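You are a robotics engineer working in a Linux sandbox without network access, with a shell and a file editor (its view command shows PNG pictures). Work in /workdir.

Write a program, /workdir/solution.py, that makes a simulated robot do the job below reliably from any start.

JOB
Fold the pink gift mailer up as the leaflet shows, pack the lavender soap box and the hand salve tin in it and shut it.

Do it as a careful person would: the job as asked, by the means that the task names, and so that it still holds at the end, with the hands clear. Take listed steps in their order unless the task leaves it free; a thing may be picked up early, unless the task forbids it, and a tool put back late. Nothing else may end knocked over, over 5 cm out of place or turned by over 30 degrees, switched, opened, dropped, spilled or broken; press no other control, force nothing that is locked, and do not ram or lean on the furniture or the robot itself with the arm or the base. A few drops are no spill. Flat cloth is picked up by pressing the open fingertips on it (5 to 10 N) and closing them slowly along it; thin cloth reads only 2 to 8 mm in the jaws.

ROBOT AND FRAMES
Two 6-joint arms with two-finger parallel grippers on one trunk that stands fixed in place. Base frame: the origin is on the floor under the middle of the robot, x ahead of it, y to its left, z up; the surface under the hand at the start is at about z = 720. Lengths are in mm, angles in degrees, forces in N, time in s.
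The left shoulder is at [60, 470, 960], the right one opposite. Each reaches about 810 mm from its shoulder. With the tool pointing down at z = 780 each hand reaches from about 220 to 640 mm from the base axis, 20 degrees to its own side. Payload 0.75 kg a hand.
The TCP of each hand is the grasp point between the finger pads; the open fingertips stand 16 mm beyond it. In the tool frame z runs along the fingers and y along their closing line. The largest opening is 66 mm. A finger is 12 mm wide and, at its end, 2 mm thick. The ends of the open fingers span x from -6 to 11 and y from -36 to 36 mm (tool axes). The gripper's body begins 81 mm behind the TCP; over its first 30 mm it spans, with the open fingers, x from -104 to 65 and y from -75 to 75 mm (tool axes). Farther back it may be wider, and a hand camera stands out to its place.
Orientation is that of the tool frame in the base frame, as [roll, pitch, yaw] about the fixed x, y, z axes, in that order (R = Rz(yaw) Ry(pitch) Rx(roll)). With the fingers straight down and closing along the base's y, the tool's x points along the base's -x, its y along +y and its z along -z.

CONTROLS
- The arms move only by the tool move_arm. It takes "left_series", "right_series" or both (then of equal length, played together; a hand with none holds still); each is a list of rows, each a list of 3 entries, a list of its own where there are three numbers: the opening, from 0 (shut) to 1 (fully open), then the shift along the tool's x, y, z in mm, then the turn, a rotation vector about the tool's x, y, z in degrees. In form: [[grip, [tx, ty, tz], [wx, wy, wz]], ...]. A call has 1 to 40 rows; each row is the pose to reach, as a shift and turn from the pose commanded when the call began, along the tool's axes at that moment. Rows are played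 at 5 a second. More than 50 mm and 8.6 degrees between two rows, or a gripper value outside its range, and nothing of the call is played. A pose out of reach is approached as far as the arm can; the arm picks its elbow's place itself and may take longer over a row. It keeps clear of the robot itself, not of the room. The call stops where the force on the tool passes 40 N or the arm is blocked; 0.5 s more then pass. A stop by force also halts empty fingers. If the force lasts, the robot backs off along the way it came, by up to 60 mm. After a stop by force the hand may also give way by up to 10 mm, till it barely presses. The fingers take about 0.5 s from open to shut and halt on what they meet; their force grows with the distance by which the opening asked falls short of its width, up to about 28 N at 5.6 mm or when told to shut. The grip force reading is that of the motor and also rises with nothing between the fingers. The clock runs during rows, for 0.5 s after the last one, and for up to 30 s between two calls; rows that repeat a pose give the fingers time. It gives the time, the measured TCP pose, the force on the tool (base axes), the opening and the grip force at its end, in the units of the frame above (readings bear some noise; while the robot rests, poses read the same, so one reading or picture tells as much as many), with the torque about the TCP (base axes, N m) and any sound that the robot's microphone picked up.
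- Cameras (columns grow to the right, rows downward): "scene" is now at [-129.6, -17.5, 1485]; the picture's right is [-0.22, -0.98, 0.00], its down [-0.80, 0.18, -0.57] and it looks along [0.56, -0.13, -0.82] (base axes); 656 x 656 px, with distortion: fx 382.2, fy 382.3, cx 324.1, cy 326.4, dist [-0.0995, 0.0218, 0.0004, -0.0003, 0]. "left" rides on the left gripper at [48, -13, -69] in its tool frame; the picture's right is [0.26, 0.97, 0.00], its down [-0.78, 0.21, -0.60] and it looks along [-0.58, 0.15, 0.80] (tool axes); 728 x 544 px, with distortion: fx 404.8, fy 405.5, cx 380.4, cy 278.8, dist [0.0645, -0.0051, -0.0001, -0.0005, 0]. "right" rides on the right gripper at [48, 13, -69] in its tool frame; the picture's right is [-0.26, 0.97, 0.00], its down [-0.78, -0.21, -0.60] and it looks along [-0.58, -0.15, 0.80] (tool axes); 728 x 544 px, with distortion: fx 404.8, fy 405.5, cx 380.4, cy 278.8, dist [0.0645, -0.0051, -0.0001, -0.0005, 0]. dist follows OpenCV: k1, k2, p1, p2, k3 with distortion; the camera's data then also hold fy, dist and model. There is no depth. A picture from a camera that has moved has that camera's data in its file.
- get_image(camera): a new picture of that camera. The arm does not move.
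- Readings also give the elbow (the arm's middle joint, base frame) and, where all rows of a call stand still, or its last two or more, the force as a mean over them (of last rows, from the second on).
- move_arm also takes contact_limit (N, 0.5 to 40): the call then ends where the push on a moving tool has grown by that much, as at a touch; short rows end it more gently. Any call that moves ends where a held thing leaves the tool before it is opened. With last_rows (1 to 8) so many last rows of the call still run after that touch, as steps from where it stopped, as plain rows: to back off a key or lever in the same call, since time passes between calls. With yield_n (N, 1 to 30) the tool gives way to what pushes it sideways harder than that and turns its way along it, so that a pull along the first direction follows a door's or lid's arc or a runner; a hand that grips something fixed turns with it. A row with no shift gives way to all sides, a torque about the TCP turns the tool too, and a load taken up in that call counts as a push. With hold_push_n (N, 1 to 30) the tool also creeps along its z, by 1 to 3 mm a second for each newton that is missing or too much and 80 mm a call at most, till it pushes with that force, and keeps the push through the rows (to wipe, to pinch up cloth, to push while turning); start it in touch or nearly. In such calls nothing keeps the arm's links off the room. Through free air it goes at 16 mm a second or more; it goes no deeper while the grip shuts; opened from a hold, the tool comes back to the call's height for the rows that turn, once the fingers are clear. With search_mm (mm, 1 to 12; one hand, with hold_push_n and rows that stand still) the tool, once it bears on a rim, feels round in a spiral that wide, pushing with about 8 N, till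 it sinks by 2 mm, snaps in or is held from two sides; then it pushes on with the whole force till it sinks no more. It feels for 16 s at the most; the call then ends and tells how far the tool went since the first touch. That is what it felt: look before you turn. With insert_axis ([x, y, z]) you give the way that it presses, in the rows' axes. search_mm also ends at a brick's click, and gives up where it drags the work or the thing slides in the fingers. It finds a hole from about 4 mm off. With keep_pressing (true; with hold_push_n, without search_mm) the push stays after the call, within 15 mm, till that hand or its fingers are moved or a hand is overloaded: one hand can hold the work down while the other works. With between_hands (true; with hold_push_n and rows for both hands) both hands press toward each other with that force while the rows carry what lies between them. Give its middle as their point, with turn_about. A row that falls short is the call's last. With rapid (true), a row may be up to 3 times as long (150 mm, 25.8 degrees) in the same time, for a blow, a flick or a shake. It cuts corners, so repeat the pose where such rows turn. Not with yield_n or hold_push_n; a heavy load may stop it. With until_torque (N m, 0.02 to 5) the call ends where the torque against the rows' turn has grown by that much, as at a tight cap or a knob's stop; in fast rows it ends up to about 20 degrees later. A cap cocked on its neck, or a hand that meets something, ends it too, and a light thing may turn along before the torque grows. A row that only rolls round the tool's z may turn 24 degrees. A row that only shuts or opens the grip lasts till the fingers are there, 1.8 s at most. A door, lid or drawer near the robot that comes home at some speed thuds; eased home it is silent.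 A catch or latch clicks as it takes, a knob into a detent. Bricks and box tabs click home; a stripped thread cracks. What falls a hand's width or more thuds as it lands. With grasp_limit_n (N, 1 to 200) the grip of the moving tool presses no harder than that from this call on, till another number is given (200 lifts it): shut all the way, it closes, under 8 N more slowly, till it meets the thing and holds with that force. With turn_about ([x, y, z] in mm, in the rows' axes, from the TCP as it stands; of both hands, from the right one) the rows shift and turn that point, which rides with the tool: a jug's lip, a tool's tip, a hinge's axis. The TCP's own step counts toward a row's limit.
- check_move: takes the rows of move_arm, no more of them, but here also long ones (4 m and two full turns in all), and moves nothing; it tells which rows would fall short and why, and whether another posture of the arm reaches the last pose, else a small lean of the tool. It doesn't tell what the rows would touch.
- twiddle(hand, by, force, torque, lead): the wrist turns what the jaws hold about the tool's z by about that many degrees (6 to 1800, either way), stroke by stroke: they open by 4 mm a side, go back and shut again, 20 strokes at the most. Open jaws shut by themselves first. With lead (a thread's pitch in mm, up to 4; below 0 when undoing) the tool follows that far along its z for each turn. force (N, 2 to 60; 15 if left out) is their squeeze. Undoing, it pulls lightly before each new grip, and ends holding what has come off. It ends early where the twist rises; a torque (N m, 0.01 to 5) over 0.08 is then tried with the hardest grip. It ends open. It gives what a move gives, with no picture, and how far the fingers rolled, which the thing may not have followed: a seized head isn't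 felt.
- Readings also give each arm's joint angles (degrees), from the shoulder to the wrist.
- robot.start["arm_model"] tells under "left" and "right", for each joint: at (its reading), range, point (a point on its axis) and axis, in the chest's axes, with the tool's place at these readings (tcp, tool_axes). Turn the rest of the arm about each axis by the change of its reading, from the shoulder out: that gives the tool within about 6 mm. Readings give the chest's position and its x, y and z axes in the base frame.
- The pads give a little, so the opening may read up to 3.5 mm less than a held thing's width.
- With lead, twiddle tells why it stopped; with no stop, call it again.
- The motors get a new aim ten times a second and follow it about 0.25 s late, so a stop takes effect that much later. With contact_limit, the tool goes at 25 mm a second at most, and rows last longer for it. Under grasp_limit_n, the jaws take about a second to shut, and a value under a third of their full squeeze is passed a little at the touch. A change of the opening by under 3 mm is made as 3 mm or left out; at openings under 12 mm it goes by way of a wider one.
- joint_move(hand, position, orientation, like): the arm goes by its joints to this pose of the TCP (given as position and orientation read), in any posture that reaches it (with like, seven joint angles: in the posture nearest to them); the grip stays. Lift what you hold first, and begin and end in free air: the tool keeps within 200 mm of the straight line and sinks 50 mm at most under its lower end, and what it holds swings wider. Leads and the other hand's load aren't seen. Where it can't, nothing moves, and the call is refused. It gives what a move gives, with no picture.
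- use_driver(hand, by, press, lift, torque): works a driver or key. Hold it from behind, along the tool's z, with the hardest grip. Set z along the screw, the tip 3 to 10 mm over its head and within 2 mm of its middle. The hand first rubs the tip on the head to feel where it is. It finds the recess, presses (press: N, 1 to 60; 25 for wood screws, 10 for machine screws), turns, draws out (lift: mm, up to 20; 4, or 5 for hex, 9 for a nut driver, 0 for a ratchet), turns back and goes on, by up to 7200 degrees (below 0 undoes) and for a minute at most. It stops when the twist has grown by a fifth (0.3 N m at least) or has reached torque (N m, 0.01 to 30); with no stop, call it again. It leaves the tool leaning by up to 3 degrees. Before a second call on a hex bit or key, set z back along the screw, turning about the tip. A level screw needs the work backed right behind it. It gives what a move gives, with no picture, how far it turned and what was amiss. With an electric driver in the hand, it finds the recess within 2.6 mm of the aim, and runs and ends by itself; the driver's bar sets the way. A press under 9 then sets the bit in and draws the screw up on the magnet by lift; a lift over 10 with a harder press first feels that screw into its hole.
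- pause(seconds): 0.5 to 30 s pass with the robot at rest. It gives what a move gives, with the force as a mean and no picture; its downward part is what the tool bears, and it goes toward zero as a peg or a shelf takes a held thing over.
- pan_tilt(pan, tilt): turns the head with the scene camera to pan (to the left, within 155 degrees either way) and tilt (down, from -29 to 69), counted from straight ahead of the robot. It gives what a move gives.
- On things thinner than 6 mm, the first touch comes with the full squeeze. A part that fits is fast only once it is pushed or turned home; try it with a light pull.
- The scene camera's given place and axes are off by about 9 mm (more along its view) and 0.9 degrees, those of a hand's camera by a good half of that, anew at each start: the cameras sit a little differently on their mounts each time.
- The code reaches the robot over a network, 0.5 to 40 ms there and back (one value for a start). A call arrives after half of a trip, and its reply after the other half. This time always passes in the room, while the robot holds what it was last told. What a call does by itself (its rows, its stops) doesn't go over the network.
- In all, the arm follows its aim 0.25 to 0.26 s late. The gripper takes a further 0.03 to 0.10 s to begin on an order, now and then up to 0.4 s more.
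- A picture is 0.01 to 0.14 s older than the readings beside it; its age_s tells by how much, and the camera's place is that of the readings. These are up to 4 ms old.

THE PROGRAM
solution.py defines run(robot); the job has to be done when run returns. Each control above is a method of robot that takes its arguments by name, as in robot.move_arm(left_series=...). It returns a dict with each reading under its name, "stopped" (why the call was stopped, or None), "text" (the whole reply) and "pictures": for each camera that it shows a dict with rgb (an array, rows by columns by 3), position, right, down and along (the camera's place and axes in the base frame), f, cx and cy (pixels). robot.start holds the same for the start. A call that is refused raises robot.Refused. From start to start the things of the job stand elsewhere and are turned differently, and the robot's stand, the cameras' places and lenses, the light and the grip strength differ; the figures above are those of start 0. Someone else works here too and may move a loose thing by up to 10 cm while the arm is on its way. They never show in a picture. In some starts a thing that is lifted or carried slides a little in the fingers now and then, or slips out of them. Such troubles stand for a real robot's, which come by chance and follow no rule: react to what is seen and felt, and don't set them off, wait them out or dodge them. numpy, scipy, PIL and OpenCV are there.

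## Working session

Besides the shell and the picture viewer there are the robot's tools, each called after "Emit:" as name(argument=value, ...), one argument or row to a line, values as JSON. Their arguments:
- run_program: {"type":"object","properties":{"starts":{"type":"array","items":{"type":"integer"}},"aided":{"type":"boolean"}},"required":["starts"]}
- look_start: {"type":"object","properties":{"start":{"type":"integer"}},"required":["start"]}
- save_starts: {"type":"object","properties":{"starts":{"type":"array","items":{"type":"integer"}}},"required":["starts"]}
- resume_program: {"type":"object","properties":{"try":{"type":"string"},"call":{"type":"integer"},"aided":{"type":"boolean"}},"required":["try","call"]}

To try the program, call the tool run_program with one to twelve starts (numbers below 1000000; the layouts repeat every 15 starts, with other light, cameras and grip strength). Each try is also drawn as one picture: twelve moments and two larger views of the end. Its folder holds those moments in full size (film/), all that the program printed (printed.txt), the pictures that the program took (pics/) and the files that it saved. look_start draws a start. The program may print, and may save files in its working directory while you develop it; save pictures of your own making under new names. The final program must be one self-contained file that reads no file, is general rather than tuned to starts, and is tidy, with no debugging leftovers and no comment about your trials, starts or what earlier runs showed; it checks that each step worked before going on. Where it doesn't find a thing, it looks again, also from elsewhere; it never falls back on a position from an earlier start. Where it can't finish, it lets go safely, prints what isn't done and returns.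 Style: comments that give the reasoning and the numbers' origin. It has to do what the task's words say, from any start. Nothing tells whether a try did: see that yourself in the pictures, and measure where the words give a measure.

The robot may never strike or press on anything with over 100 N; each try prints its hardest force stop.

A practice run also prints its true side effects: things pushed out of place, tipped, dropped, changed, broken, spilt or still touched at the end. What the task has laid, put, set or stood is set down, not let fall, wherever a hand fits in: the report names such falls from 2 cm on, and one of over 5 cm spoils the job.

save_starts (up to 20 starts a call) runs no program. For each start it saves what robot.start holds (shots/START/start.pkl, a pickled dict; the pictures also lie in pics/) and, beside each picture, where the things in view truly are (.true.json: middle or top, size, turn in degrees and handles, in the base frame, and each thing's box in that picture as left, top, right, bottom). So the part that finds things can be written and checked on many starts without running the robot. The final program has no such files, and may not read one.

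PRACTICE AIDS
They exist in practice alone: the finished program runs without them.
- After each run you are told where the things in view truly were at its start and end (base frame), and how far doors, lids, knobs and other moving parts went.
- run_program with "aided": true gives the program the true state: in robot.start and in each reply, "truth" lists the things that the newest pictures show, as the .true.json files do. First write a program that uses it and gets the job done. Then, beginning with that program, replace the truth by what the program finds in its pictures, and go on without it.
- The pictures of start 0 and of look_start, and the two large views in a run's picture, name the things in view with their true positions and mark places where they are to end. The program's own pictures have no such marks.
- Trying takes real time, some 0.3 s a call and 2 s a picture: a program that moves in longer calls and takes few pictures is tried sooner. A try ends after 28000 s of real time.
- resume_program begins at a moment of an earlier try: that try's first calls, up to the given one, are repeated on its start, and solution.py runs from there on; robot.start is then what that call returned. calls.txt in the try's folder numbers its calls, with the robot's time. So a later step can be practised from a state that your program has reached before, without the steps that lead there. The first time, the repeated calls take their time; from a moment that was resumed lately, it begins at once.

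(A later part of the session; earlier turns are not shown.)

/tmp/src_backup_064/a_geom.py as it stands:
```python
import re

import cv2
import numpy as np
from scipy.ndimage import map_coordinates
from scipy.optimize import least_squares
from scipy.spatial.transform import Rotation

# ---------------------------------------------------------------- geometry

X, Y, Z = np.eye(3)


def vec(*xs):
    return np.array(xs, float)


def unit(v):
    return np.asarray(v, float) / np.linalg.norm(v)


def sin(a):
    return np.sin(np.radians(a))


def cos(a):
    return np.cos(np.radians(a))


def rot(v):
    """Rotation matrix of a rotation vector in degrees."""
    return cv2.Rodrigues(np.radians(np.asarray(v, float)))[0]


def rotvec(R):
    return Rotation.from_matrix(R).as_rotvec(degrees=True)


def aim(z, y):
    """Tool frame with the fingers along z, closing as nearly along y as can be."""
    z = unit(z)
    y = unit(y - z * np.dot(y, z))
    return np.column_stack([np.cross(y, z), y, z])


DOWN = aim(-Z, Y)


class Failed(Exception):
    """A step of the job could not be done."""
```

```bash
cd /workdir && ls && ls dev src && wc -l src/*.py && cat dev/build.py
```

```text
dev
pics
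runs
shots
solution.py
src
start0
dev:
avg.pkl
base.py
build.py
bundle.py
c1.py
c2.py
calfit.py
core.py
dry.py
e1.py
e10.py
e11.py
e12.py
e13.py
e14.py
e15.py
e16.py
e17.py
e18.py
e19.py
e2.py
e20.py
e21.py
e22.py
e23.py
e24.py
e25.py
e26.py
e27.py
e28.py
e3.py
e30.py
e31.py
e32.py
e4.py
e40.py
e41.py
e42.py
e43.py
e44.py
e45.py
e46.py
e47.py
e48.py
e5.py
e50.py
e51.py
e52.py
e6.py
e7.py
e8.py
e9.py
ed.py
errmodel.py
g_pack_old.txt
geo.py
harness.py
k1.py
k2.py
k3.py
k4.py
k5.py
kin.py
lib.py
mont.py
o1.py
o2.py
rollbase.py
show.py
survey.pk
t1.py
v1.py
v10.py
v2.py
v3.py
v4.py
v5.py
v6.py
v7.py
v8.py
v9.py
vis0.py

src:
a_geom.py
b_arm.py
c_vision.py
d_calib.py
e_job.py
f_fold.py
g_pack.py
h_run.py
   59 src/a_geom.py
  318 src/b_arm.py
  380 src/c_vision.py
   57 src/d_calib.py
   96 src/e_job.py
  478 src/f_fold.py
  257 src/g_pack.py
   44 src/h_run.py
 1689 total
import sys,glob,pickle,os
exp=sys.argv[1]; res=None
if len(sys.argv)>2:
    f=glob.glob(f'/workdir/runs/{sys.argv[2]}*/state_{sys.argv[3]}.pk')[0]; res=open(f,'rb').read(); print('resume',f,'call',pickle.loads(res)[0])
s=''.join(open(f).read() for f in sorted(glob.glob('/workdir/src/[a-y]_*.py')))+f'RESUME={res!r}\nUNTIL={os.environ.get("UNTIL")!r}\n'+open('/workdir/dev/geo.py').read()+open('/workdir/dev/harness.py').read()+open(f'/workdir/dev/{exp}.py').read()
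compile(s,'solution.py','exec'); open('/workdir/solution.py','w').write(s)
```

```bash
cd /workdir && cat src/a_geom.py src/b_arm.py
```

```text
import re
from collections import namedtuple
from contextlib import suppress

import cv2
import numpy as np
from scipy.ndimage import map_coordinates
from scipy.optimize import least_squares
from scipy.spatial.transform import Rotation

# ---------------------------------------------------------------- geometry

X, Y, Z = np.eye(3)


def vec(*xs):
    return np.array(xs, float)


def unit(v):
    return np.asarray(v, float) / np.linalg.norm(v)


def sin(a):
    return np.sin(np.radians(a))


def cos(a):
    return np.cos(np.radians(a))


def rot(v):
    """Rotation matrix of a rotation vector in degrees."""
    return cv2.Rodrigues(np.radians(np.asarray(v, float)))[0]


def rotvec(R):
    return Rotation.from_matrix(R).as_rotvec(degrees=True)


def aim(z, y):
    """Tool frame with the fingers along z, closing as nearly along y as can be."""
    z = unit(z)
    y = unit(y - z * np.dot(y, z))
    return np.column_stack([np.cross(y, z), y, z])


DOWN = aim(-Z, Y)


class Failed(Exception):
    """A step of the job could not be done."""


def check(holds, otherwise):
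    if not holds:
        raise Failed(otherwise)


# ---------------------------------------------------------------- the arms

# Link lengths and joint ranges are those of robot.start["arm_model"].
UPPER = vec(60, 0, 300)
FOREARM = 300.0
HAND = 199.8
# The ranges are cut by 1.5 degrees for the friction's lead, and the elbow's short of the stretched arm.
LOW, HIGH = vec(-173.5, -102.5, 20, -173.5, -103.5, -173.5), vec(173.5, 68.5, 176.5, 173.5, 124.5, 173.5)
FLANGE = np.array([[0, 0, 1], [0, 1, 0], [-1, 0, 0]], float)
# Friction leaves each joint this far (degrees) behind its aim, whichever way it last moved: so much
# when it bears nothing, and so much more for each N m.
BAND = vec(0.27, 0.1, 0.09, 0.22, 0.13, 0.42)
BAND_LOADED = vec(0, 0.097, 0.155, 0.15, 0.18, 0)
# Degrees by which each joint sags for each N m of the arm's own weight.
SAG = vec(0, 0.165, 0.155, 0.6, 0.6, 0)
# Degrees by which each joint gives for each N m that a push on the fingers puts on it.
GIVE = vec(1.2, 0.24, 0.26, 1.5, 1.3, 1.5)
OPENING = 66.0
# Middle of the fingers' ends in the tool frame.
TIP = vec(2.5, 0, 16)


class Arm:
    """Kinematics of one arm, with the errors of its readings that calibration finds."""

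    def __init__(self, name, reading):
        self.name = name
        self.side = 1.0 if name == "left" else -1.0
        self.shoulder = vec(60, 470 * self.side, 960)
        self.home = vec(330, 300 * self.side, 930)
        # Errors: joint zeros (6), shift (3) and lean (2) of the stand, shift and turn of the camera (6).
        self.errors = np.zeros(17)
        self.grip = 1.0
        self.way = np.zeros(6)
        self.push = np.zeros(3)
        self.bearing = np.zeros(3)
        self.read(reading)
        self.command = self.nominal(self.q)
        self.goal = self.pose()
        picture = reading["pictures"][name]
        p, R = self.command
        self.mount = R.T @ (picture["position"] - p), R.T @ axes_of(picture)

    def read(self, reading):
        # The pose is given more finely than the joint angles, so they are worked back from it.
        near = np.array(reading[self.name + "_joint angles"], float)[[0, 1, 3, 4, 5, 6]]
        R = Rotation.from_euler("xyz", reading[self.name + "_orientation"], degrees=True).as_matrix()
        q = self.solve(np.array(reading[self.name + "_position"], float), R, near)
        self.q = near if q is None else q
        self.width = reading[self.name + "_gripper_width"]
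        self.force = np.array(reading[self.name + "_wrist_force"], float)

    def nominal(self, q):
        s = self.side
        upper = rot(-s * q[0] * Z) @ rot(q[1] * Y)
        fore = upper @ rot((q[2] - 90) * Y)
        hand = fore @ rot(-s * q[3] * X) @ rot(q[4] * Y) @ rot(-s * q[5] * X)
        return self.shoulder + upper @ UPPER + fore[:, 0] * FOREARM + hand[:, 0] * HAND, hand @ FLANGE

    def solve(self, p, R, near):
        """Joint angles for a pose as read (elbow up), or None where it is out of reach.

        near: joint angles to keep close to, or the sign that the wrist's bend shall have."""
        s = self.side
        d = p - HAND * R[:, 2] - self.shoulder
        far, upper = np.linalg.norm(d), np.linalg.norm(UPPER)
        if far >= upper + FOREARM:
            return None
        crook = np.degrees(np.arctan2(UPPER[0], UPPER[2]))
        at_shoulder = np.degrees(np.arccos((upper**2 + far**2 - FOREARM**2) / (2 * upper * far)))
        at_elbow = np.degrees(np.arccos((upper**2 + FOREARM**2 - far**2) / (2 * upper * FOREARM)))
        q0 = -s * np.degrees(np.arctan2(d[1], d[0]))
        q1 = 90 - np.degrees(np.arcsin(d[2] / far)) - at_shoulder - crook
        q2 = 180 + crook - at_elbow
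        M = (rot(-s * q0 * Z) @ rot((q1 + q2 - 90) * Y)).T @ R @ FLANGE.T
        a, b, c = np.degrees([np.arctan2(M[1, 0], -M[2, 0]), np.arccos(np.clip(M[0, 0], -1, 1)),
                              np.arctan2(M[0, 1], M[0, 2])])
        both = [vec(q0, q1, q2, -s * a, b, -s * c),
                vec(q0, q1, q2, -s * a % 360 - 180, -b, -s * c % 360 - 180)]
        if np.isscalar(near):
            return both[int(near < 0)]
        return min((near + (q - near + 180) % 360 - 180 for q in both), key=lambda q: np.abs(q - near).sum())

    def pose(self, q=None, errors=None):
        """Where the fingertips' middle truly is, and the tool's axes."""
        e = self.errors if errors is None else errors
        p, R = self.nominal((self.q if q is None else q) + e[:6])
        lean = rot([e[9], e[10], 0])
        return self.shoulder + e[6:9] + lean @ (p + R @ TIP - self.shoulder), lean @ R

    def joints(self, tip, R, near):
        """The joint readings at which the fingertips truly are at this pose, or None."""
        e = self.errors
        back = rot([e[9], e[10], 0]).T
        q = self.solve(self.shoulder + back @ (tip - R @ TIP - self.shoulder - e[6:9]), back @ R, near)
        return q - e[:6] if q is not None and (q - e[:6] > LOW).all() and (q - e[:6] < HIGH).all() else None

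    def joints_or_lean(self, tip, R, near):
        """As joints; at the edge of its reach the hand may lean by up to 8 degrees to get the fingertips there."""
        q = self.joints(tip, R, near)
        if q is not None:
            return q

        def misses(q):
            p, A = self.pose(q)
            return np.r_[p - tip, rotvec(A @ R.T) / 8]

        for start in self.solve(tip - R @ TIP, R, near), self.q if np.isscalar(near) else near:
            if start is not None:
                fit = least_squares(misses, np.clip(start, LOW, HIGH), bounds=(LOW, HIGH), max_nfev=30)
                if np.linalg.norm(fit.fun) < 1:
                    return fit.x
        raise Failed(f"the {self.name} hand cannot reach {np.round(tip)}")

    def goal_joints(self):
        with suppress(Failed):
            return self.joints_or_lean(*self.goal, self.q)
        return self.q

    def camera(self, q=None, errors=None):
        e = self.errors if errors is None else errors
        tip, R = self.pose(q, e)
        return tip + R @ (self.mount[0] + e[11:14] - TIP), R @ rot(e[14:17]) @ self.mount[1]

    def torques(self, q, push):
        """Torques on the joints (N m): from the arm's weight, and from a force that pushes the fingertips."""
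        s = self.side
        upper = rot(-s * q[0] * Z) @ rot(q[1] * Y)
        fore = upper @ rot((q[2] - 90) * Y)
        p, R = self.nominal(q)
        elbow, wrist = self.shoulder + upper @ UPPER, p - HAND * R[:, 2]
        pivots = np.array([self.shoulder, self.shoulder, elbow, wrist, wrist, wrist])
        axes = np.array([-s * Z, upper[:, 1], upper[:, 1], -s * fore[:, 0], (fore @ rot(-s * q[3] * X))[:, 1],
                         -s * R[:, 2]])

        def of(force, at, joints):
            return 1e-3 * (np.cross(at - pivots, force) * axes).sum(1) * (np.arange(6) < joints)

        # Masses of the maker's links: upper arm, forearm, wrist and gripper.
        weight = (of(-7.75 * Z, 0.3 * self.shoulder + 0.7 * elbow, 2) + of(-7.16 * Z, 0.37 * elbow + 0.63 * wrist, 3)
                  + of(-1.13 * Z, wrist + 45 * R[:, 2], 5) + of(-5.89 * Z, p + R @ vec(-12, 0, -100), 6))
        return weight, of(push, p + R @ (TIP + self.bearing), 6)

    def lead(self, q, force):
        """How far the aim must lie from q for the arm to come to rest at q, pressing with this force."""
        weight, push = self.torques(q, -force)
        return self.way * (BAND + BAND_LOADED * np.abs(weight + push)) - SAG * weight - GIVE * push

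    def row(self, q, grip):
        p0, R0 = self.command
        p, R = self.nominal(q)
        return [float(np.clip(grip, 0, 1)), (R0.T @ (p - p0)).tolist(), rotvec(R0.T @ R).tolist()]

    def aims(self, path):
        """Joint aims for a path of true poses, each led by the friction band."""
        near, out = self.goal_joints(), []
        for tip, R, grip, force in path:
            q = self.joints_or_lean(tip, R, near)
            # The lead changes sides over 0.25 degrees of travel, so that a joint that stands is left alone.
            self.way = np.clip(self.way + (q - near) / 0.125, -1, 1)
            out.append((q + self.lead(q, force), grip))
            near = q
        return out


def between(a, b, n):
    """n poses on the straight way from pose a to pose b, b being the last."""
    turn = rotvec(a[1].T @ b[1])
    return [(a[0] + (b[0] - a[0]) * k / n, a[1] @ rot(turn * k / n)) for k in range(1, n + 1)]


def rows_for(a, b, step, turn):
    return max(1, int(np.ceil(max(np.linalg.norm(b[0] - a[0]) / step,
                                  np.linalg.norm(rotvec(a[1].T @ b[1])) / turn))))


class Hands:
    """Moves both arms along paths of true fingertip poses."""

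    def __init__(self, robot):
        self.robot = robot
        self.left, self.right = self.arms = Arm("left", robot.start), Arm("right", robot.start)
        self.reply, self.clicks = robot.start, 0
        for arm in self.arms:
            self.set_joints(arm, arm.q)

    def ask(self, control, **arguments):
        try:
            reply = getattr(self.robot, control)(**arguments)
        except self.robot.Refused as why:
            raise Failed(f"{control} was refused: {why}") from None
        self.clicks += sum(line.count("click") for line in reply["text"].splitlines() if line.startswith("heard"))
        return reply

    def call(self, control, **arguments):
        self.reply = self.ask(control, **arguments)
        for arm in self.arms:
            arm.read(self.reply)

    def set_joints(self, arm, q):
        """Joint move: it can bend the wrist the other way, and it fixes the commanded pose, which is never told."""
        p, R = arm.nominal(q)
        self.call("joint_move", hand=arm.name, position=p.tolist(), like=np.insert(q, 2, 0).tolist(),
                  orientation=Rotation.from_matrix(R).as_euler("xyz", degrees=True).tolist())
        arm.aimed, arm.command = q, (p, R)

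    def send(self, aims, **options):
        """Plays joint aims (with the grip) for one or both arms; steps too long for a row are split."""
        last = {arm: arm.aimed for arm in aims}
        rows = {arm: [] for arm in aims}
        for k in range(max(len(a) for a in aims.values())):
            now = {arm: a[min(k, len(a) - 1)] for arm, a in aims.items()}
            # No joint turns by over 12 degrees a row, or the hand would stray from its path.
            n = max(max(rows_for(arm.nominal(last[arm]), arm.nominal(q), 47, 8.2), int(np.abs(q - last[arm]).max() / 12) + 1)
                    for arm, (q, _) in now.items())
            for arm, (q, grip) in now.items():
                rows[arm] += [(last[arm] + (q - last[arm]) * i / n, grip) for i in range(1, n + 1)]
                last[arm] = q
        done, count = 0, max(map(len, rows.values()))
        while done < count:
            series = {arm.name + "_series": [arm.row(*r) for r in a[done:done + 40]] for arm, a in rows.items()}
            self.call("move_arm", **series, **options)
            why = self.reply["stopped"]
            row = re.search(r"row (\d+)", why or "")
            done = min(done + (int(row[1]) if row else 40), count)
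            short = [arm for arm in aims if f"{arm.name} hand out of reach" in self.reply["text"]]
            # Card that slides out from between the fingers counts as a lost hold, but is no reason to stop.
            failed = short or why and "left the tool" not in why
            for arm, a in rows.items():
                arm.aimed, arm.grip = a[done - 1]
                arm.command = arm.nominal(arm.aimed)
            # A stop leaves the commanded poses of both hands unknown by a centimetre or so, so they are set anew.
            for arm in self.arms if why or short else ():
                if failed:
                    self.set_joints(arm, arm.q + arm.lead(arm.q, np.zeros(3)))
                    arm.goal, arm.push = arm.pose(), np.zeros(3)
                else:
                    self.set_joints(arm, arm.aimed)
            if failed:
                raise Failed("a move was stopped: " + (why or "out of reach"))

    def play(self, paths, **options):
        """paths: for each arm a list of (tip, axes, grip), one a row."""
        aims = {arm: arm.aims(path) for arm, path in paths.items()}
        for arm, path in paths.items():
            arm.goal, arm.push = path[-1][:2], path[-1][3]
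        self.send(aims, **options)

    def path(self, arm, stops, step=35.0, turn=7.0):
        """Rows through stops (tip, axes, grip, force to press with); None keeps what went before."""
        out, pose, grip, push = [], arm.goal, arm.grip, arm.push
        for stop in stops:
            tip, R, g, f = (tuple(stop) + (None,) * 4)[:4]
            to = (pose[0] if tip is None else np.asarray(tip, float), pose[1] if R is None else R)
            f = push if f is None else f * np.ones(3)
            n = max(rows_for(pose, to, step, turn), int(np.linalg.norm(f - push) / 5))
            if g is not None and abs(g - grip) > 0.05:
                n = max(n, 3)
            grip = grip if g is None else g
            out += [(p, A, grip, push + (f - push) * (k + 1) / n) for k, (p, A) in enumerate(between(pose, to, n))]
            pose, push = to, f
        return out

    def go(self, arm, *stops, step=35.0, turn=7.0, **options):
        self.play({arm: self.path(arm, stops, step, turn)}, **options)

    def both(self, left, right, step=35.0, turn=7.0):
        self.play({arm: self.path(arm, stops, step, turn) for arm, stops in zip(self.arms, (left, right))})

    def by_joints(self, arm, end, grip):
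        """Rows that turn each joint evenly, and so never leave the joints' ranges."""
        start = arm.goal_joints()
        n = int(np.abs(end - start).max() / 7) + 1
        return [(*arm.pose(start + (end - start) * k / n), grip, np.zeros(3)) for k in range(1, n + 1)]

    def swing(self, arm, tip, R, grip):
        return self.by_joints(arm, arm.joints_or_lean(tip, R, np.sign(arm.q[4])), grip)

    def reach(self, arm, tip, R, grip, off):
        """Rows that swing the hand to tip + off, then go straight on to tip."""
        rows = self.swing(arm, tip + off, R, grip)
        straight = between(rows[-1], (tip, R), rows_for(rows[-1], (tip, R), 25, 7))
        return rows + [(p, A, grip, np.zeros(3)) for p, A in straight]

    def bend_wrist(self, arm, sign):
        """Bends the wrist the way that sign tells, high up at the arm's home; rows cannot take it through straight."""
        if np.sign(arm.q[4]) != sign:
            q = np.r_[arm.joints(arm.home, DOWN, 1)[:3], 0, -15 * sign, 0]
            self.play({arm: self.by_joints(arm, q, arm.grip)})
            q[4] *= -1
            self.set_joints(arm, q)
            arm.goal = arm.pose(q)

    def let_go(self, arm, *stops):
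        """Ends a press, lifts off and goes on through stops."""
        self.go(arm, (None, None, None, 0), (arm.goal[0] + 10 * Z,), *stops)

    def go_home(self, *arms):
        """Takes hands out to the sides, clear of the mailer and of the scene camera's view of it."""
        for arm in arms:
            self.bend_wrist(arm, 1)
        self.play({arm: self.swing(arm, arm.home, DOWN, 1.0) for arm in arms})

    def withdraw(self):
        """Lets go of whatever the hands touch, wherever a step broke off, and takes them home."""
        for arm in self.arms:
            arm.bearing = np.zeros(3)
            tip, R = arm.goal = arm.pose()
            # Sprung card would carry the box along on half open fingers, so they open as far as the table lets them.
            room = 2 * (tip[2] - TABLE) / max(abs(R[2, 1]), 0.05)
            stops = [(tip, R, min(max(room, arm.width + 8), OPENING) / OPENING, 0), (tip - 40 * R[:, 2] + 15 * Z,),
                     (tip - 40 * R[:, 2] + 70 * Z,), (tip - 40 * R[:, 2] + vec(0, 110 * arm.side, 80),)]
            for stop in stops if abs(tip[1]) < 280 or tip[2] < 850 else ():
                # A stop that is out of reach is left out; the others still lead away from the work.
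                with suppress(Failed):
                    self.go(arm, stop, grasp_limit_n=200)
        self.go_home(*self.arms)
```

```bash
cd /workdir && cat src/f_fold.py
```

```text
# ---------------------------------------------------------------- folding the walls

# Places (x, y, yaw) of the mailer at which the wrists reach what they have to: to start the back ear,
# to roll the back wall over, for the other walls, and to pack. At yaw -90 the lid points away from the robot.
NEAR = (297.0, 18.0, -90.0)
MIDDLE = (352.0, 10.0, -95.0)
WORK = (402.0, 15.0, -90.0)
PACK = (385.0, -15.0, -90.0)
ANY_ANGLE = range(0, 101, 10)
# How a side flap's outer wall, top and inner wall rest: flat, once stood up, once rolled over, and done.
SIDE_FOLDS = [(0, 0, 0), (45, 10, 12), (51, 45, 58), (90, 90, 90)]


def spring(angle, length):
    """Torque (N mm) of a crease of this length while it is folded to this angle; it yields from 12 degrees on."""
    return 0.0138 * length * min(angle, 12 + 0.44 * (angle - 12))


def sink(R, grip):
    """How far the lowest corner of the fingers' ends lies below their middle."""
    return 6 * abs(R[2, 0]) + (grip * OPENING / 2 + 2) * abs(R[2, 1])


class Folder(Watcher):
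    """Folds the walls. A crease springs back to about 0.56 of what it was folded past 12 degrees, so each is overfolded."""

    def other(self, arm):
        return self.left if arm is self.right else self.right

    def tool(self, toward_wrist, closing, camera):
        """Tool frame from directions in the mailer's frame; the camera comes on the side given."""
        m = self.mailer
        R = aim(-m.way(*toward_wrist), m.way(*closing))
        return R if R[:, 0] @ m.way(*camera) > 0 else R @ rot(180 * Z)

    def lies_at(self, place, shift, turn):
        off = self.mailer.place - place
        return np.hypot(*off[:2]) < shift and abs(off[2]) < turn

    def press(self, arm, u, v, R, grip=0.0, force=17.0, above=60, w=CARD):
        """Holds the mailer down with the fingertips at (u, v); left to itself it slides at under 1 N."""
        spot = self.mailer.at(u, v, w + sink(R, grip))
        self.play({arm: self.reach(arm, spot + 6 * Z, R, grip, above * Z)})
        self.go(arm, (spot,), (None, None, None, -6 * Z), step=3)
        tip, A = arm.pose()
        if grip:
            # Both fingertips are to bear alike, so a slant of the line between them is taken out.
            R = rot(np.degrees(A[2, 1]) * unit(np.cross(Z, A[:, 1]))) @ R
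        self.go(arm, (vec(*spot[:2], tip[2]), R, None, -force * Z), step=3)
        D(f"   press {arm.name} h {tip[2] - spot[2]:.1f} slant {66 * A[2, 1]:.1f} F {arm.force}")

    def hold_flap(self, arm):
        """Holds the mailer by the flat side wall on this hand's side; open fingers keep it from turning."""
        s = -arm.side
        self.press(arm, 153 * s, 0, self.tool((0.68 * s, 0, 0.73), (0, 1, 0), (s, 0, -1)), 1.0, 18)

    def leave_flap(self, arm):
        self.let_go(arm, (arm.goal[0] + self.mailer.way(-arm.side, 0, 1) * 90,))

    def drag(self, place):
        """Slides the mailer under the fingertips of both hands, which press on its flat side walls."""
        m = self.mailer
        spots = {arm: vec(-135 * arm.side, -8, CARD) for arm in self.arms}
        # Near the robot the hands lean forward, so that their bodies stay clear of the deck.
        tools = {arm: attitude(arm, 25, np.interp(m.at(*spots[arm])[0], (220, 330), (30, 5)), 0) for arm in self.arms}
        for arm in self.arms:
            spots[arm][2] += sink(tools[arm], 0)
        self.play({arm: self.reach(arm, m.at(*spots[arm]) + 6 * Z, tools[arm], 0.0, vec(0, 50 * arm.side, 60))
                   for arm in self.arms})
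        self.both(*[[(m.at(*spots[arm]),), (None, None, None, -10 * Z)] for arm in self.arms], step=3)
        # The fingertips slip by about a tenth of the way, and the table holds back with 3.5 N at each.
        way = 1.1 * (place - m.place)
        count = int(max(np.hypot(*way[:2]), 2.4 * abs(way[2])) / 2.5) + 1
        places = [m.moved(m.place + way * k / count) for k in range(count + 1)]
        self.play({arm: [(b.at(*spot), tools[arm], 0.0, -10 * Z + 3.5 * unit(b.at(*spot) - a.at(*spot)))
                         for a, b in zip(places, places[1:])] for arm, spot in spots.items()})
        self.both(*[[(arm.pose()[0], None, None, -10 * Z), (None, None, None, 0), (arm.pose()[0] + 10 * Z,),
                     (arm.pose()[0] + vec(0, 100 * arm.side, 70),)] for arm in self.arms])
        self.mailer = m.moved(place)

    def bring(self, place):
        for _ in range(4):
            if self.lies_at(place, 8, 3.5):
                return
            self.drag(place)
            self.update()
        check(self.lies_at(place, 8, 3.5), "the mailer could not be slid to its place")

    def nail(self, out, lean, camera, opening=OPENING, aside=(0, 0)):
        """Tool frame that leans out over an edge, and the way from the outer fingertip to the tips' middle."""
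        o = vec(*out, 0)
        R = self.tool(o * sin(lean) + Z * cos(lean) + vec(*aside, 0), o * cos(lean) - Z * sin(lean), camera)
        return R, -np.sign(R[:, 1] @ self.mailer.way(*o)) * R[:, 1] * opening / 2

    def nip(self, arm, edge, out, camera, tilt, aside=(0, 0)):
        """Starts a flat panel's crease, since no finger gets under card that lies on the table.

        One fingertip stands just behind the crease, the other squeezes the cut edge, and the hand tips back
        on the first. The edge then stays some 8 mm off the table."""
        m = self.mailer
        o = m.way(*out, 0)
        heel, slant = m.at(*edge, CARD + 6 * np.hypot(*aside)) - OPENING * o, 0.0

        def at(lean, off=0.0, up=0.0):
            R, nail = self.nail(out, lean - slant, camera, aside=aside)
            return heel - nail + off * o + up * Z, R

        def touch(finger, *stop):
            """The height at which a fingertip is read while it bears on what lies under it."""
            arm.bearing = finger
            self.go(arm, at(*stop), (None, None, None, -6 * Z), (), step=3)
            tip, R = arm.pose()
            self.go(arm, (arm.goal[0] + 2 * Z, None, None, 0))
            return (tip + R @ finger)[2]

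        self.play({arm: self.reach(arm, *at(0, 5, 8), 1.0, 50 * Z)})
        # The outer fingertip has to hang within a millimetre of the table, so both are measured by touch.
        inner = at(0)[1].T @ (heel - at(0)[0])
        on_card, on_table = touch(inner, -1, 5), touch(-inner, 5.5, 5, 3.6)
        D(f"   nip heel {on_card - heel[2]:.1f} slant {np.degrees((on_table + CARD - on_card) / OPENING):.1f}")
        heel[2], slant = on_card, np.degrees((on_table + CARD - on_card) / OPENING)
        # At 4.5 degrees the outer fingertip hangs 5.2 mm below the inner one, which so clears the card.
        self.go(arm, at(4.5, 5, 2.5), (*at(4.5, -1, 2.5), None, -1.5 * o), (), step=3)
        arm.bearing = inner
        self.go(arm, at(2.3, -1), (None, None, None, -15 * Z - 0.5 * o), step=3)
        # 6.5 N carry the edge up by friction, and are far from buckling the card.
        self.go(arm, (None, None, 0.0), (), (), at(1.6, -1), (), (), grasp_limit_n=6.5)
        T(self, "nipped", arm)
        self.go(arm, *[at(a, -1) for a in (1, 0.3, -0.5, -2, -4, *np.arange(-8, -tilt, -6), -tilt)])
        T(self, "tilted", arm)
        held = arm.width
        self.call("pause", seconds=3)
        self.go(arm, (None, None, 1.0), (None, None, None, 0), at(-tilt, 5, 8), at(0, 7, 25), grasp_limit_n=200)
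        arm.bearing = np.zeros(3)
        # With the panel between them the fingers stay over 55 mm apart.
        check(held > 55, "the fingers slid over the card's edge")

    def ear_grasp(self, wall, under=0.0, back=0.0, ear=None):
        """Pose that holds the right back ear while the back wall is folded so far.

        The ear is bent in at first, to keep the hand off the table, and out at last, for the same reason.
        At first the hand is also rolled ahead by 11 degrees, which keeps the wrist inside its range."""
        ear = np.interp(wall, (12, 100, 155), (50, 0, -55)) if ear is None else ear
        R, t = self.mailer.folded({"back": wall, "right back ear": ear}).frame("right back ear")
        d = vec(cos(30), sin(30), 0)
        return t + R @ (vec(112, 90, CARD / 2 + under) + back * d), aim(-R @ d, R @ Z) @ rot(np.interp(wall, (12, 50), (-11, 0)) * Z)

    def start_back_ear(self):
        arm, other = self.right, self.left
        self.bring(NEAR)
        self.hold_flap(other)
        self.update()
        self.nip(arm, (144.9, 86), (1, 0), (0, -1, 0), 30, (0, -0.12))
        self.go(arm, (arm.goal[0] + vec(0, -60, 60),))
        self.leave_flap(other)
        check(self.update({"right back ear": ANY_ANGLE})["right back ear"] > 9, "the back ear still lies flat")

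    def take_low_ear(self):
        """Gets hold of the right back ear; the long lid makes the flat back wall too heavy to start by its edge."""
        arm, other = self.right, self.left
        self.bring(MIDDLE)
        mark(self, "moved")
        self.press(other, -20, 40, self.tool((-0.6, -0.1, 0.8), (0, 1, 0), (-1, 0, -1)))
        self.update()
        m, R = self.mailer, self.ear_grasp(12)[1]
        # With the fingers half open, the lower one runs along the table and under the ear's edge.
        low = m.at(112, 90, 3.5) + np.sign(R[2, 1]) * R[:, 1] * OPENING / 4
        d = m.way(cos(15), sin(15), 0)
        start = low + 45 * d
        self.bend_wrist(arm, -1)
        self.play({arm: self.reach(arm, start + 5 * Z, R, 0.5, vec(0, -30, 100))})
        self.go(arm, (start,), (start - 15 * d, None, None, -2 * d), (start - 22 * d + 4 * Z,), step=4)
        T(self, "under", arm, expect={"right back ear": 20})
        self.go(arm, (low + 5 * Z, None, None, 0), step=6)
        self.go(arm, (self.ear_grasp(4, 8)[0], None, 0.3), (*self.ear_grasp(12), 0.0), (), step=4)
        T(self, "pinched", arm, other, expect={"right back ear": 50, "back": 12})
        self.let_go(other, (other.goal[0] + m.way(-0.5, 0, 1) * 40,))
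        self.hold_flap(other)
        return 12

    def take_raised_ear(self):
        """Gets hold of the right back ear where the back wall is already part of the way up."""
        arm = self.right
        self.bring(MIDDLE)
        self.hold_flap(self.left)
        folds = self.update({"back": ANY_ANGLE, "right back ear": ANY_ANGLE})
        wall, ear = folds["back"], folds["right back ear"]
        tip, R = self.ear_grasp(wall, 0, 60, ear)
        self.bend_wrist(arm, -1)
        self.play({arm: self.reach(arm, tip, R, 0.6, vec(-30, -60, 100))})
        self.go(arm, self.ear_grasp(wall, ear=ear), (None, None, 0.0), ())
        return wall

    def raise_back(self):
        arm, other = self.right, self.left
        folds = self.update({"back": ANY_ANGLE, "right back ear": ANY_ANGLE})
        wall, ear = folds["back"], folds["right back ear"]
        if wall > 74:
            return
        if wall < 15 and ear < 9:
            self.start_back_ear()
        wall = self.take_low_ear() if wall < 15 and ear < 40 else self.take_raised_ear()
        check(arm.width > 1, "the fingers missed the back ear")
        self.go(arm, *[self.ear_grasp(a) for a in (*np.arange(wall + 8, 145, 10), 150)], step=8)
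        T(self, "rolled", arm, expect={"back": 150, "right back ear": -48})
        # The ears' roots bear on the floor from 136 degrees on. Pressed on to 143, the wall comes to rest at 84.
        self.go(arm, (None, None, None, -18 * Z), ())
        T(self, "pressed", arm, expect={"back": 150, "right back ear": -48})
        self.call("pause", seconds=12)
        self.go(arm, (None, None, None, 0), *[self.ear_grasp(a) for a in range(140, 99, -10)],
                self.ear_grasp(86, ear=5), step=10)
        self.go(arm, (None, None, 0.5), self.ear_grasp(86, 0, 60, 5), (self.ear_grasp(86, 0, 60, 5)[0] + vec(0, -60, 100),))
        self.go_home(arm)
        self.leave_flap(other)
        self.expect({"back": 85, "right back ear": -5, "left back ear": -10})
        check(self.update({"back": ANY_ANGLE})["back"] > 74, "the back wall does not stand")

    def front_push(self, angle, edge_push=0.0):
        """The stop at which the outer finger's flat inside bears on the front wall, folded to this angle."""
        m = self.mailer
        o = m.way(0, -1, 0)
        lean, opening = np.interp(angle, (90, 150), (12, 25)), np.interp(angle, (60, 100), (OPENING, 32))
        R, nail = self.nail((0, -1), lean, (-1, 0, 0), opening)
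        ray, normal = o * cos(angle) + Z * sin(angle), Z * cos(angle) - o * sin(angle)
        # The fingertip reaches this far past the wall's edge, so that the edge cannot slip off it.
        depth = np.interp(angle, (9, 45, 75), (7.5, 8, 15))
        along = o * sin(lean) + Z * cos(lean) if angle < 90 - lean else ray
        # The spot lies left of the thumb notch; it moves right as the wall rises, to stay in the wrist's range.
        edge = m.at(np.interp(angle, (15, 70), (-42, -32)), -59.1, CARD / 2) + 62.8 * ray - CARD / 2 * normal
        force = spring(angle, 180) / (62.8 - depth) * normal - edge_push * ray
        return edge - depth * along + nail, R, opening / OPENING, force

    def raise_front(self):
        arm = self.right
        wall = self.update({"front": ANY_ANGLE})["front"]
        if wall > 70:
            return
        self.bring(WORK)
        self.hold_flap(self.left)
        self.update()
        m, o = self.mailer, self.mailer.way(0, -1, 0)
        if wall < 25:
            self.nip(arm, (55, -121.9), (0, -1), (-1, 0, 0), 32)
            R, nail = self.nail((0, -1), 12, (-1, 0, 0))
            foot = m.at(-42, -121.9, 1.5) + nail
            self.go(arm, (foot + 5 * o + 20 * Z, R), (foot + 5 * o + 10 * Z,))
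            self.go(arm, (foot + 4 * o,), (foot - 2 * o, None, None, -3 * o), (), step=5)
            # Low down the finger lifts the edge by friction, so it pushes 2.5 N toward the crease.
            self.go(arm, *[self.front_push(a, np.interp(a, (20, 45), (2.5, 0))) for a in (12, 15, 20, 25, 32, 40, 48)], step=10)
            T(self, "48", arm, self.left, expect={"front": 48})
            wall = 48
        else:
            tip, R, grip, _ = self.front_push(wall)
            self.play({arm: self.reach(arm, tip + 12 * o, R, grip, 60 * Z)})
        self.go(arm, *[self.front_push(a) for a in (*np.arange(wall + 8, 140, 8), 143)], step=10)
        self.go(arm, (self.front_push(152)[0], None, None, -17 * Z), ())
        self.call("pause", seconds=10)
        T(self, "pressed", arm, expect={"front": 152})
        self.go(arm, *[(*self.front_push(a)[:3], 0) for a in (145, 130, 110, 90, 72)], (m.at(-30, -68, 100),), step=15)
        self.go(arm, (m.at(120, -60, 130),), (m.at(220, -30, 130),))
        self.leave_flap(self.left)
        self.expect({"front": 85, "right front ear": -10, "left front ear": -10})
        check(self.update({"front": ANY_ANGLE})["front"] > 70, "the front wall does not stand")

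    def fold_ear(self, arm, wall):
        """Sweeps an ear in with the shut fingertips, low down, where the push does not tip its wall."""
        m, s, e = self.mailer, -arm.side, 1 if wall == "back" else -1
        ear = f"{arm.name} {wall} ear"

        def at(angle, r, force=1.0):
            # As it follows the ear round, the hand turns away from the wall and the lid above it.
            k = np.interp(angle, (45, 135), (0, 1))
            b = k * (28 if e > 0 else -17)
            R = self.tool((s * cos(b), -sin(b), 1.25 - 0.25 * k), (s * sin(b), cos(b), -0.45 * k * (e > 0)), (-s, 0, 1))
            A, t = m.folded({ear: angle}).frame(ear)
            n = A[:, 2]
            tip = t + A @ vec(s * (89.75 + r), e * 77, 0) - n * (6 * abs(n @ R[:, 0]) + 2 * abs(n @ R[:, 1]))
            return vec(*tip[:2], TABLE + 14), R, 0.0, force * spring(angle, 58) / r * n

        out = m.way(s, 0, 0)
        start, R = at(0, 47)[:2]
        start = start + m.way(0, e, 0) * 32
        self.play({arm: self.reach(arm, start + 25 * out + 15 * Z, R, 0.0, 25 * Z)})
        # Folded to 155 degrees, the ear comes to rest at 80.
        self.go(arm, (start,), *[at(a, np.interp(a, (0, 45, 90, 155), (47, 43, 35, 42))) for a in (*range(0, 151, 15), 155)],
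                step=12)
        T(self, ear, arm, expect={ear: 155})
        back = [at(a, r, 0) for a, r in ((135, 43), (115, 45), (95, 47), (75, 48))]
        self.go(arm, *back, (back[-1][0] + 20 * out,), (back[-1][0] + 55 * out + 20 * Z,), step=15)
        self.expect({ear: 82})

    def fold_ears(self, arm):
        walls = {f"{arm.name} {wall} ear": wall for wall in ("back", "front")}
        folds = self.update(dict.fromkeys(walls, (-10, 0, 85)))
        self.bring(WORK)
        self.hold_flap(self.other(arm))
        for ear, wall in walls.items():
            if folds[ear] < 55:
                self.update()
                self.fold_ear(arm, wall)
        self.leave_flap(self.other(arm))
        self.go(arm, (arm.goal[0] + self.mailer.way(-arm.side, 0, 1) * 60,))
        folds = self.update(dict.fromkeys(walls, (85, 0, -10)))
        check(all(folds[ear] > 45 for ear in walls), f"the {arm.name} ears are not folded in")
        # A folded ear is seen edge on, so the picture tells its angle only roughly.
        self.expect(dict.fromkeys(walls, 82))

    def hold_wall(self, arm, place):
        """Takes hold of a finished side wall and draws the mailer to a place by it."""
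        s = -arm.side
        R = self.tool((0, -sin(32), cos(32)), (1, 0, 0), (0, -1, 0))
        self.play({arm: self.reach(arm, self.mailer.at(89.8 * s, 0, 38), R, 24 / OPENING, 55 * Z)})
        self.go(arm, (None, None, 0.0), (), ())
        # Outer wall, ear and inner wall together read 8 mm.
        check(5 < arm.width < 12, f"the fingers missed the {arm.name} wall")
        self.update()
        m, to = self.mailer, self.mailer.moved(place)
        turn = to.R @ m.R.T
        self.go(arm, (to.at(0, 0) + turn @ (arm.goal[0] - m.at(0, 0)), turn @ arm.goal[1]), (None, None, None, -5 * Z),
                step=10, turn=3)
        self.mailer = to

    def hold_left_ear(self, wall):
        """Pinches a folded ear and presses it down, which stands its wall upright."""
        arm, m = self.left, self.mailer
        # The back ear is held swung out by 20 degrees, which keeps this hand 60 mm away from the other one.
        v, swung, lean, grip = (32, 20, 48, 0.5) if wall == "back" else (-30, 0, 15, 0.7)
        R = self.tool((-sin(lean) * sin(swung), -sin(lean) * cos(swung), cos(lean)), (cos(swung), -sin(swung), 0), (0, -1, 0))
        u = -90.5 - 0.42 * swung
        self.play({arm: self.reach(arm, m.at(u, v, 48), R, grip, 55 * Z)})
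        self.go(arm, (None, None, 0.0), (), (), grasp_limit_n=6)
        self.go(arm, (m.at(u, 0.7 * v, 39), None, None, -6 * Z), (), step=4)
        T(self, "ear held", arm)
        check(arm.width > 1, f"the fingers missed the left {wall} ear")

    def unhand(self, arm, *stops):
        self.go(arm, (None, None, None, 0), (None, None, 0.45), (arm.goal[0] + 70 * Z,), *stops, grasp_limit_n=200)

    def side_stop(self, arm, u, w, lean, opening=0.0, force=(0, 0)):
        """The stop with the inner fingertip at (u, w), leaning outward; force is outward and upward."""
        s, m = -arm.side, self.mailer
        closing = vec(s * cos(lean), 0, -sin(lean))
        # Over the box the hand leans to the front as well. That keeps its body 20 mm off the lid, and keeps it
        # from pointing along the forearm, where the wrist would whirl round. The fingers stay 6 mm off the front wall.
        front = np.interp(lean, (0, 22, 38, 56), (34, 38, 36, 26)) * np.interp(u, (105, 170), (1, 0))
        up = vec(s * sin(lean), 0, cos(lean))
        R = self.tool(up * cos(front) - Y * sin(front), closing, (0, -1, 0))
        tip = m.at(*vec(s * u, 0.32 * front, w) + closing * opening / 2 + up * 6 * sin(front))
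        return tip, R, opening / OPENING, m.R @ vec(s * force[0], 0, force[1])

    def curl(self, arm, angle, r, lean):
        """The stop that holds the inner wall at this angle off the outer one, r mm from their crease.

        The outer finger stays at the outer wall, so the hand's squeeze does the folding and the box stays put."""
        u, w = 86.6 - r * sin(angle) - CARD / 2 * cos(angle), 66 - r * cos(angle)
        return self.side_stop(arm, u, w, lean, (95 - u) / cos(lean))

    def start_side(self, arm):
        """Takes a hold on the mailer with the other hand and, if the side flap still lies flat, starts it."""
        s, other, flat = -arm.side, self.other(arm), self.mailer.folds[arm.name + " outer"] < 20
        if arm is self.left:
            self.hold_wall(other, WORK)
        elif flat:
            self.bring(WORK)
            self.hold_flap(other)
        if flat:
            self.update()
            self.nip(arm, (224.1 * s, -8), (s, 0), (0, 1, 0), 30)
            self.go(arm, (arm.goal[0] + self.mailer.way(s, 0, 1) * 80,))
            self.expect({f"{arm.name} inner": 9})
        if arm is self.right:
            # Held by the far flap, the floor would lift off the table as this wall goes up.
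            if flat:
                self.let_go(other, (other.goal[0] + self.mailer.way(-0.3, 0, 1) * 100, None, 0.0))
            self.press(other, -10, -14, self.tool((-0.48, -0.07, 0.87), (0, 1, 0), (1, 0, 1)), above=90)
        # Only with the wrist bent backward do the joints' ranges last for the whole roll.
        self.bend_wrist(arm, -1)
        self.play({arm: self.swing(arm, *self.side_stop(arm, 260, 150, 45)[:3])})
        self.update()

    def raise_side(self, arm):
        """Stands the side flap up and ends astride it, with its inner wall over the ears."""
        def at(*stop):
            return self.side_stop(arm, *stop)

        name, outside = arm.name, self.mailer.way(-arm.side, 0, 0.5) * 50
        outer, top = (self.mailer.folds[f"{name} {panel}"] for panel in ("outer", "top"))
        arc = [at(93.2 + r * cos(a), r * sin(a), 50, opening, (-1, 0.4)) for a, r, opening in
               ((20, 118, 0), (32, 113, 0), (45, 104, 0), (60, 93, 0), (75, 84, 10), (88, 81, 25)) if a > min(outer, 50) - 20]
        if outer < 20:
            self.play({arm: self.reach(arm, *at(232, 8, 37)[:3], 40 * Z)})
            self.go(arm, at(230, 2, 37), at(220, 2, 37, 0, (-2.5, 0)), at(218, 10, 40, 0, (-2.5, 0.4)),
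                    at(215, 23, 45, 0, (-2, 0.4)), step=4)
            T(self, "under", arm, expect={f"{name} inner": 20, f"{name} outer": 7})
        else:
            self.play({arm: self.reach(arm, *(arc[0] if top < 30 else at(135, 88, 68, 40))[:3], outside)})
        if top < 30:
            self.go(arm, *arc, step=10)
            # Of the two creases at the top, the one that is folded farther grows the softer and takes the rest of
            # the fold. It has to be the outer one, so the fingertip pushes 6 mm from the inner, where it has no lever.
            self.go(arm, at(90, 80, 54, 30, (-2.5, 0)), at(86, 78, 58, 30, (-3, -3)), at(83, 74, 62, 30, (-3, -7)),
                    at(81, 70, 62, 30, (-3, -10)), (), step=4)
        else:
            # Rolled over once, the flap is a hook, and the outer finger has to right it.
            self.go(arm, at(79, 80, 68, 40, (-1.5, 0)), step=5)
        T(self, "bent", arm)
        self.go(arm, at(81, 71, 62, 30, (0, -4)), step=4)
        self.expect({f"{name} outer": 89, f"{name} top": 42, f"{name} inner": 30 if top < 30 else 70})
        T(self, "astride", arm)

    def close_side(self, arm):
        """Squeezes the inner wall against the outer one and pushes it down, so that its tabs go into their slots."""
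        name = arm.name
        # With the ears out of the way the top folds right down; 20 N are enough for a stiff one.
        self.go(arm, self.side_stop(arm, 81, 70, 62, 30, (0, -6)), self.side_stop(arm, 81, 66, 62, 30, (-3, -20)), (), step=4)
        T(self, "ridge", arm)
        self.go(arm, self.side_stop(arm, 78, 66, 56, 31),
                *[self.curl(arm, *g) for g in ((55, 30, 36), (45, 40, 22), (32, 48, 9), (22, 50, 3))], step=5, turn=5)
        T(self, "curl 22", arm, expect={f"{name} outer": 90, f"{name} inner": 83, f"{name} top": 75})
        mark(self, "curl" + name)
        self.go(arm, *[self.curl(arm, *g) for g in ((14, 46, 0), (7, 42, 0), (0, 38, 0))], step=3)
        self.go(arm, (None, None, 0.0), (), ())
        T(self, "squeezed", arm, expect={f"{name} outer": 90, f"{name} inner": 110, f"{name} top": 70})
        mark(self, "sq" + name)
        # Outer wall, ear and inner wall read 8 or 9 mm; more means that the tabs drag on the floor. Then the
        # fingers shut again while they rise, which lifts the inner wall a little.
        for _ in range(3):
            if arm.width > 11:
                self.go(arm, (self.curl(arm, 0, 41, 0)[0], None, 22 / OPENING))
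                self.go(arm, (self.curl(arm, 0, 35, 0)[0], None, 0.0), (), ())
                T(self, "squeezed again", arm)
        check(6 < arm.width < 12, f"the {name} inner wall does not lie against the outer one")
        # With a light grip the fingers slide down the wall and drag the inner wall along.
        self.go(arm, (), (), (), grasp_limit_n=7)
        self.go(arm, (None, None, None, -10 * Z), (self.curl(arm, 0, 46, 0)[0],), (), step=4)
        T(self, "slid", arm)
        # Should the wall spring open again, only wide open fingers let go of it without lifting the box.
        self.go(arm, (None, None, None, 0), (None, None, 1.0), (), (arm.goal[0] + self.mailer.way(-arm.side, 0, 4) * 80,),
                grasp_limit_n=200)

    def seat_side(self, arm):
        s, m = -arm.side, self.mailer
        # The fingers' 12 mm wide ends lie across the wall, so that they cannot slip off it.
        R = self.tool((0, -0.5, 1), (0, 1, 0), (-s, 0, 0))
        self.play({arm: self.reach(arm, m.at(88 * s, -5, 80), R, 0.0, 20 * Z)})
        self.go(arm, (m.at(88 * s, -5, 67),), (None, None, None, -15 * Z), (), (), step=5)
        T(self, "seated", arm)
        self.let_go(arm, (arm.goal[0] + 50 * Z,), (arm.goal[0] + m.way(s, 0, 0.4) * 170,))
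        self.go_home(arm)

    def roll_side(self, arm):
        """Rolls a side wall over the ears till its tabs click into their slots."""
        s, other, outer = -arm.side, self.other(arm), arm.name + " outer"
        side = f"{outer}, {arm.name} top, {arm.name} inner"
        stands = self.update({side: SIDE_FOLDS})[outer] > 75
        if not stands:
            self.start_side(arm)
            self.raise_side(arm)
            self.go(other, (None, None, 0.35 * (other is self.right), 0), (other.goal[0] + 95 * Z,),
                    (self.mailer.at(-130 * s, -30, 130),))
        if arm is self.right:
            # While a wall leans out by 7 degrees or more, its ear stands too high for the side wall to go down.
            self.hold_left_ear("front")
            self.unhand(other)
            self.hold_left_ear("back")
        else:
            self.go_home(other)
        self.expect({f"{arm.name} back ear": 90, f"{arm.name} front ear": 90, "front": 88, "back": 88})
        self.update()
        if not stands:
            self.close_side(arm)
        self.seat_side(arm)
        if arm is self.right:
            self.unhand(other, (self.mailer.at(-250, -30, 150),))
        check(self.update({side: SIDE_FOLDS[::-1]})[outer] > 75, f"the {arm.name} wall does not stand")
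        check(self.clicks, f"the tabs of the {arm.name} wall did not click home")
        self.expect(dict.fromkeys(side.split(", "), 90))
        self.clicks = 0
```

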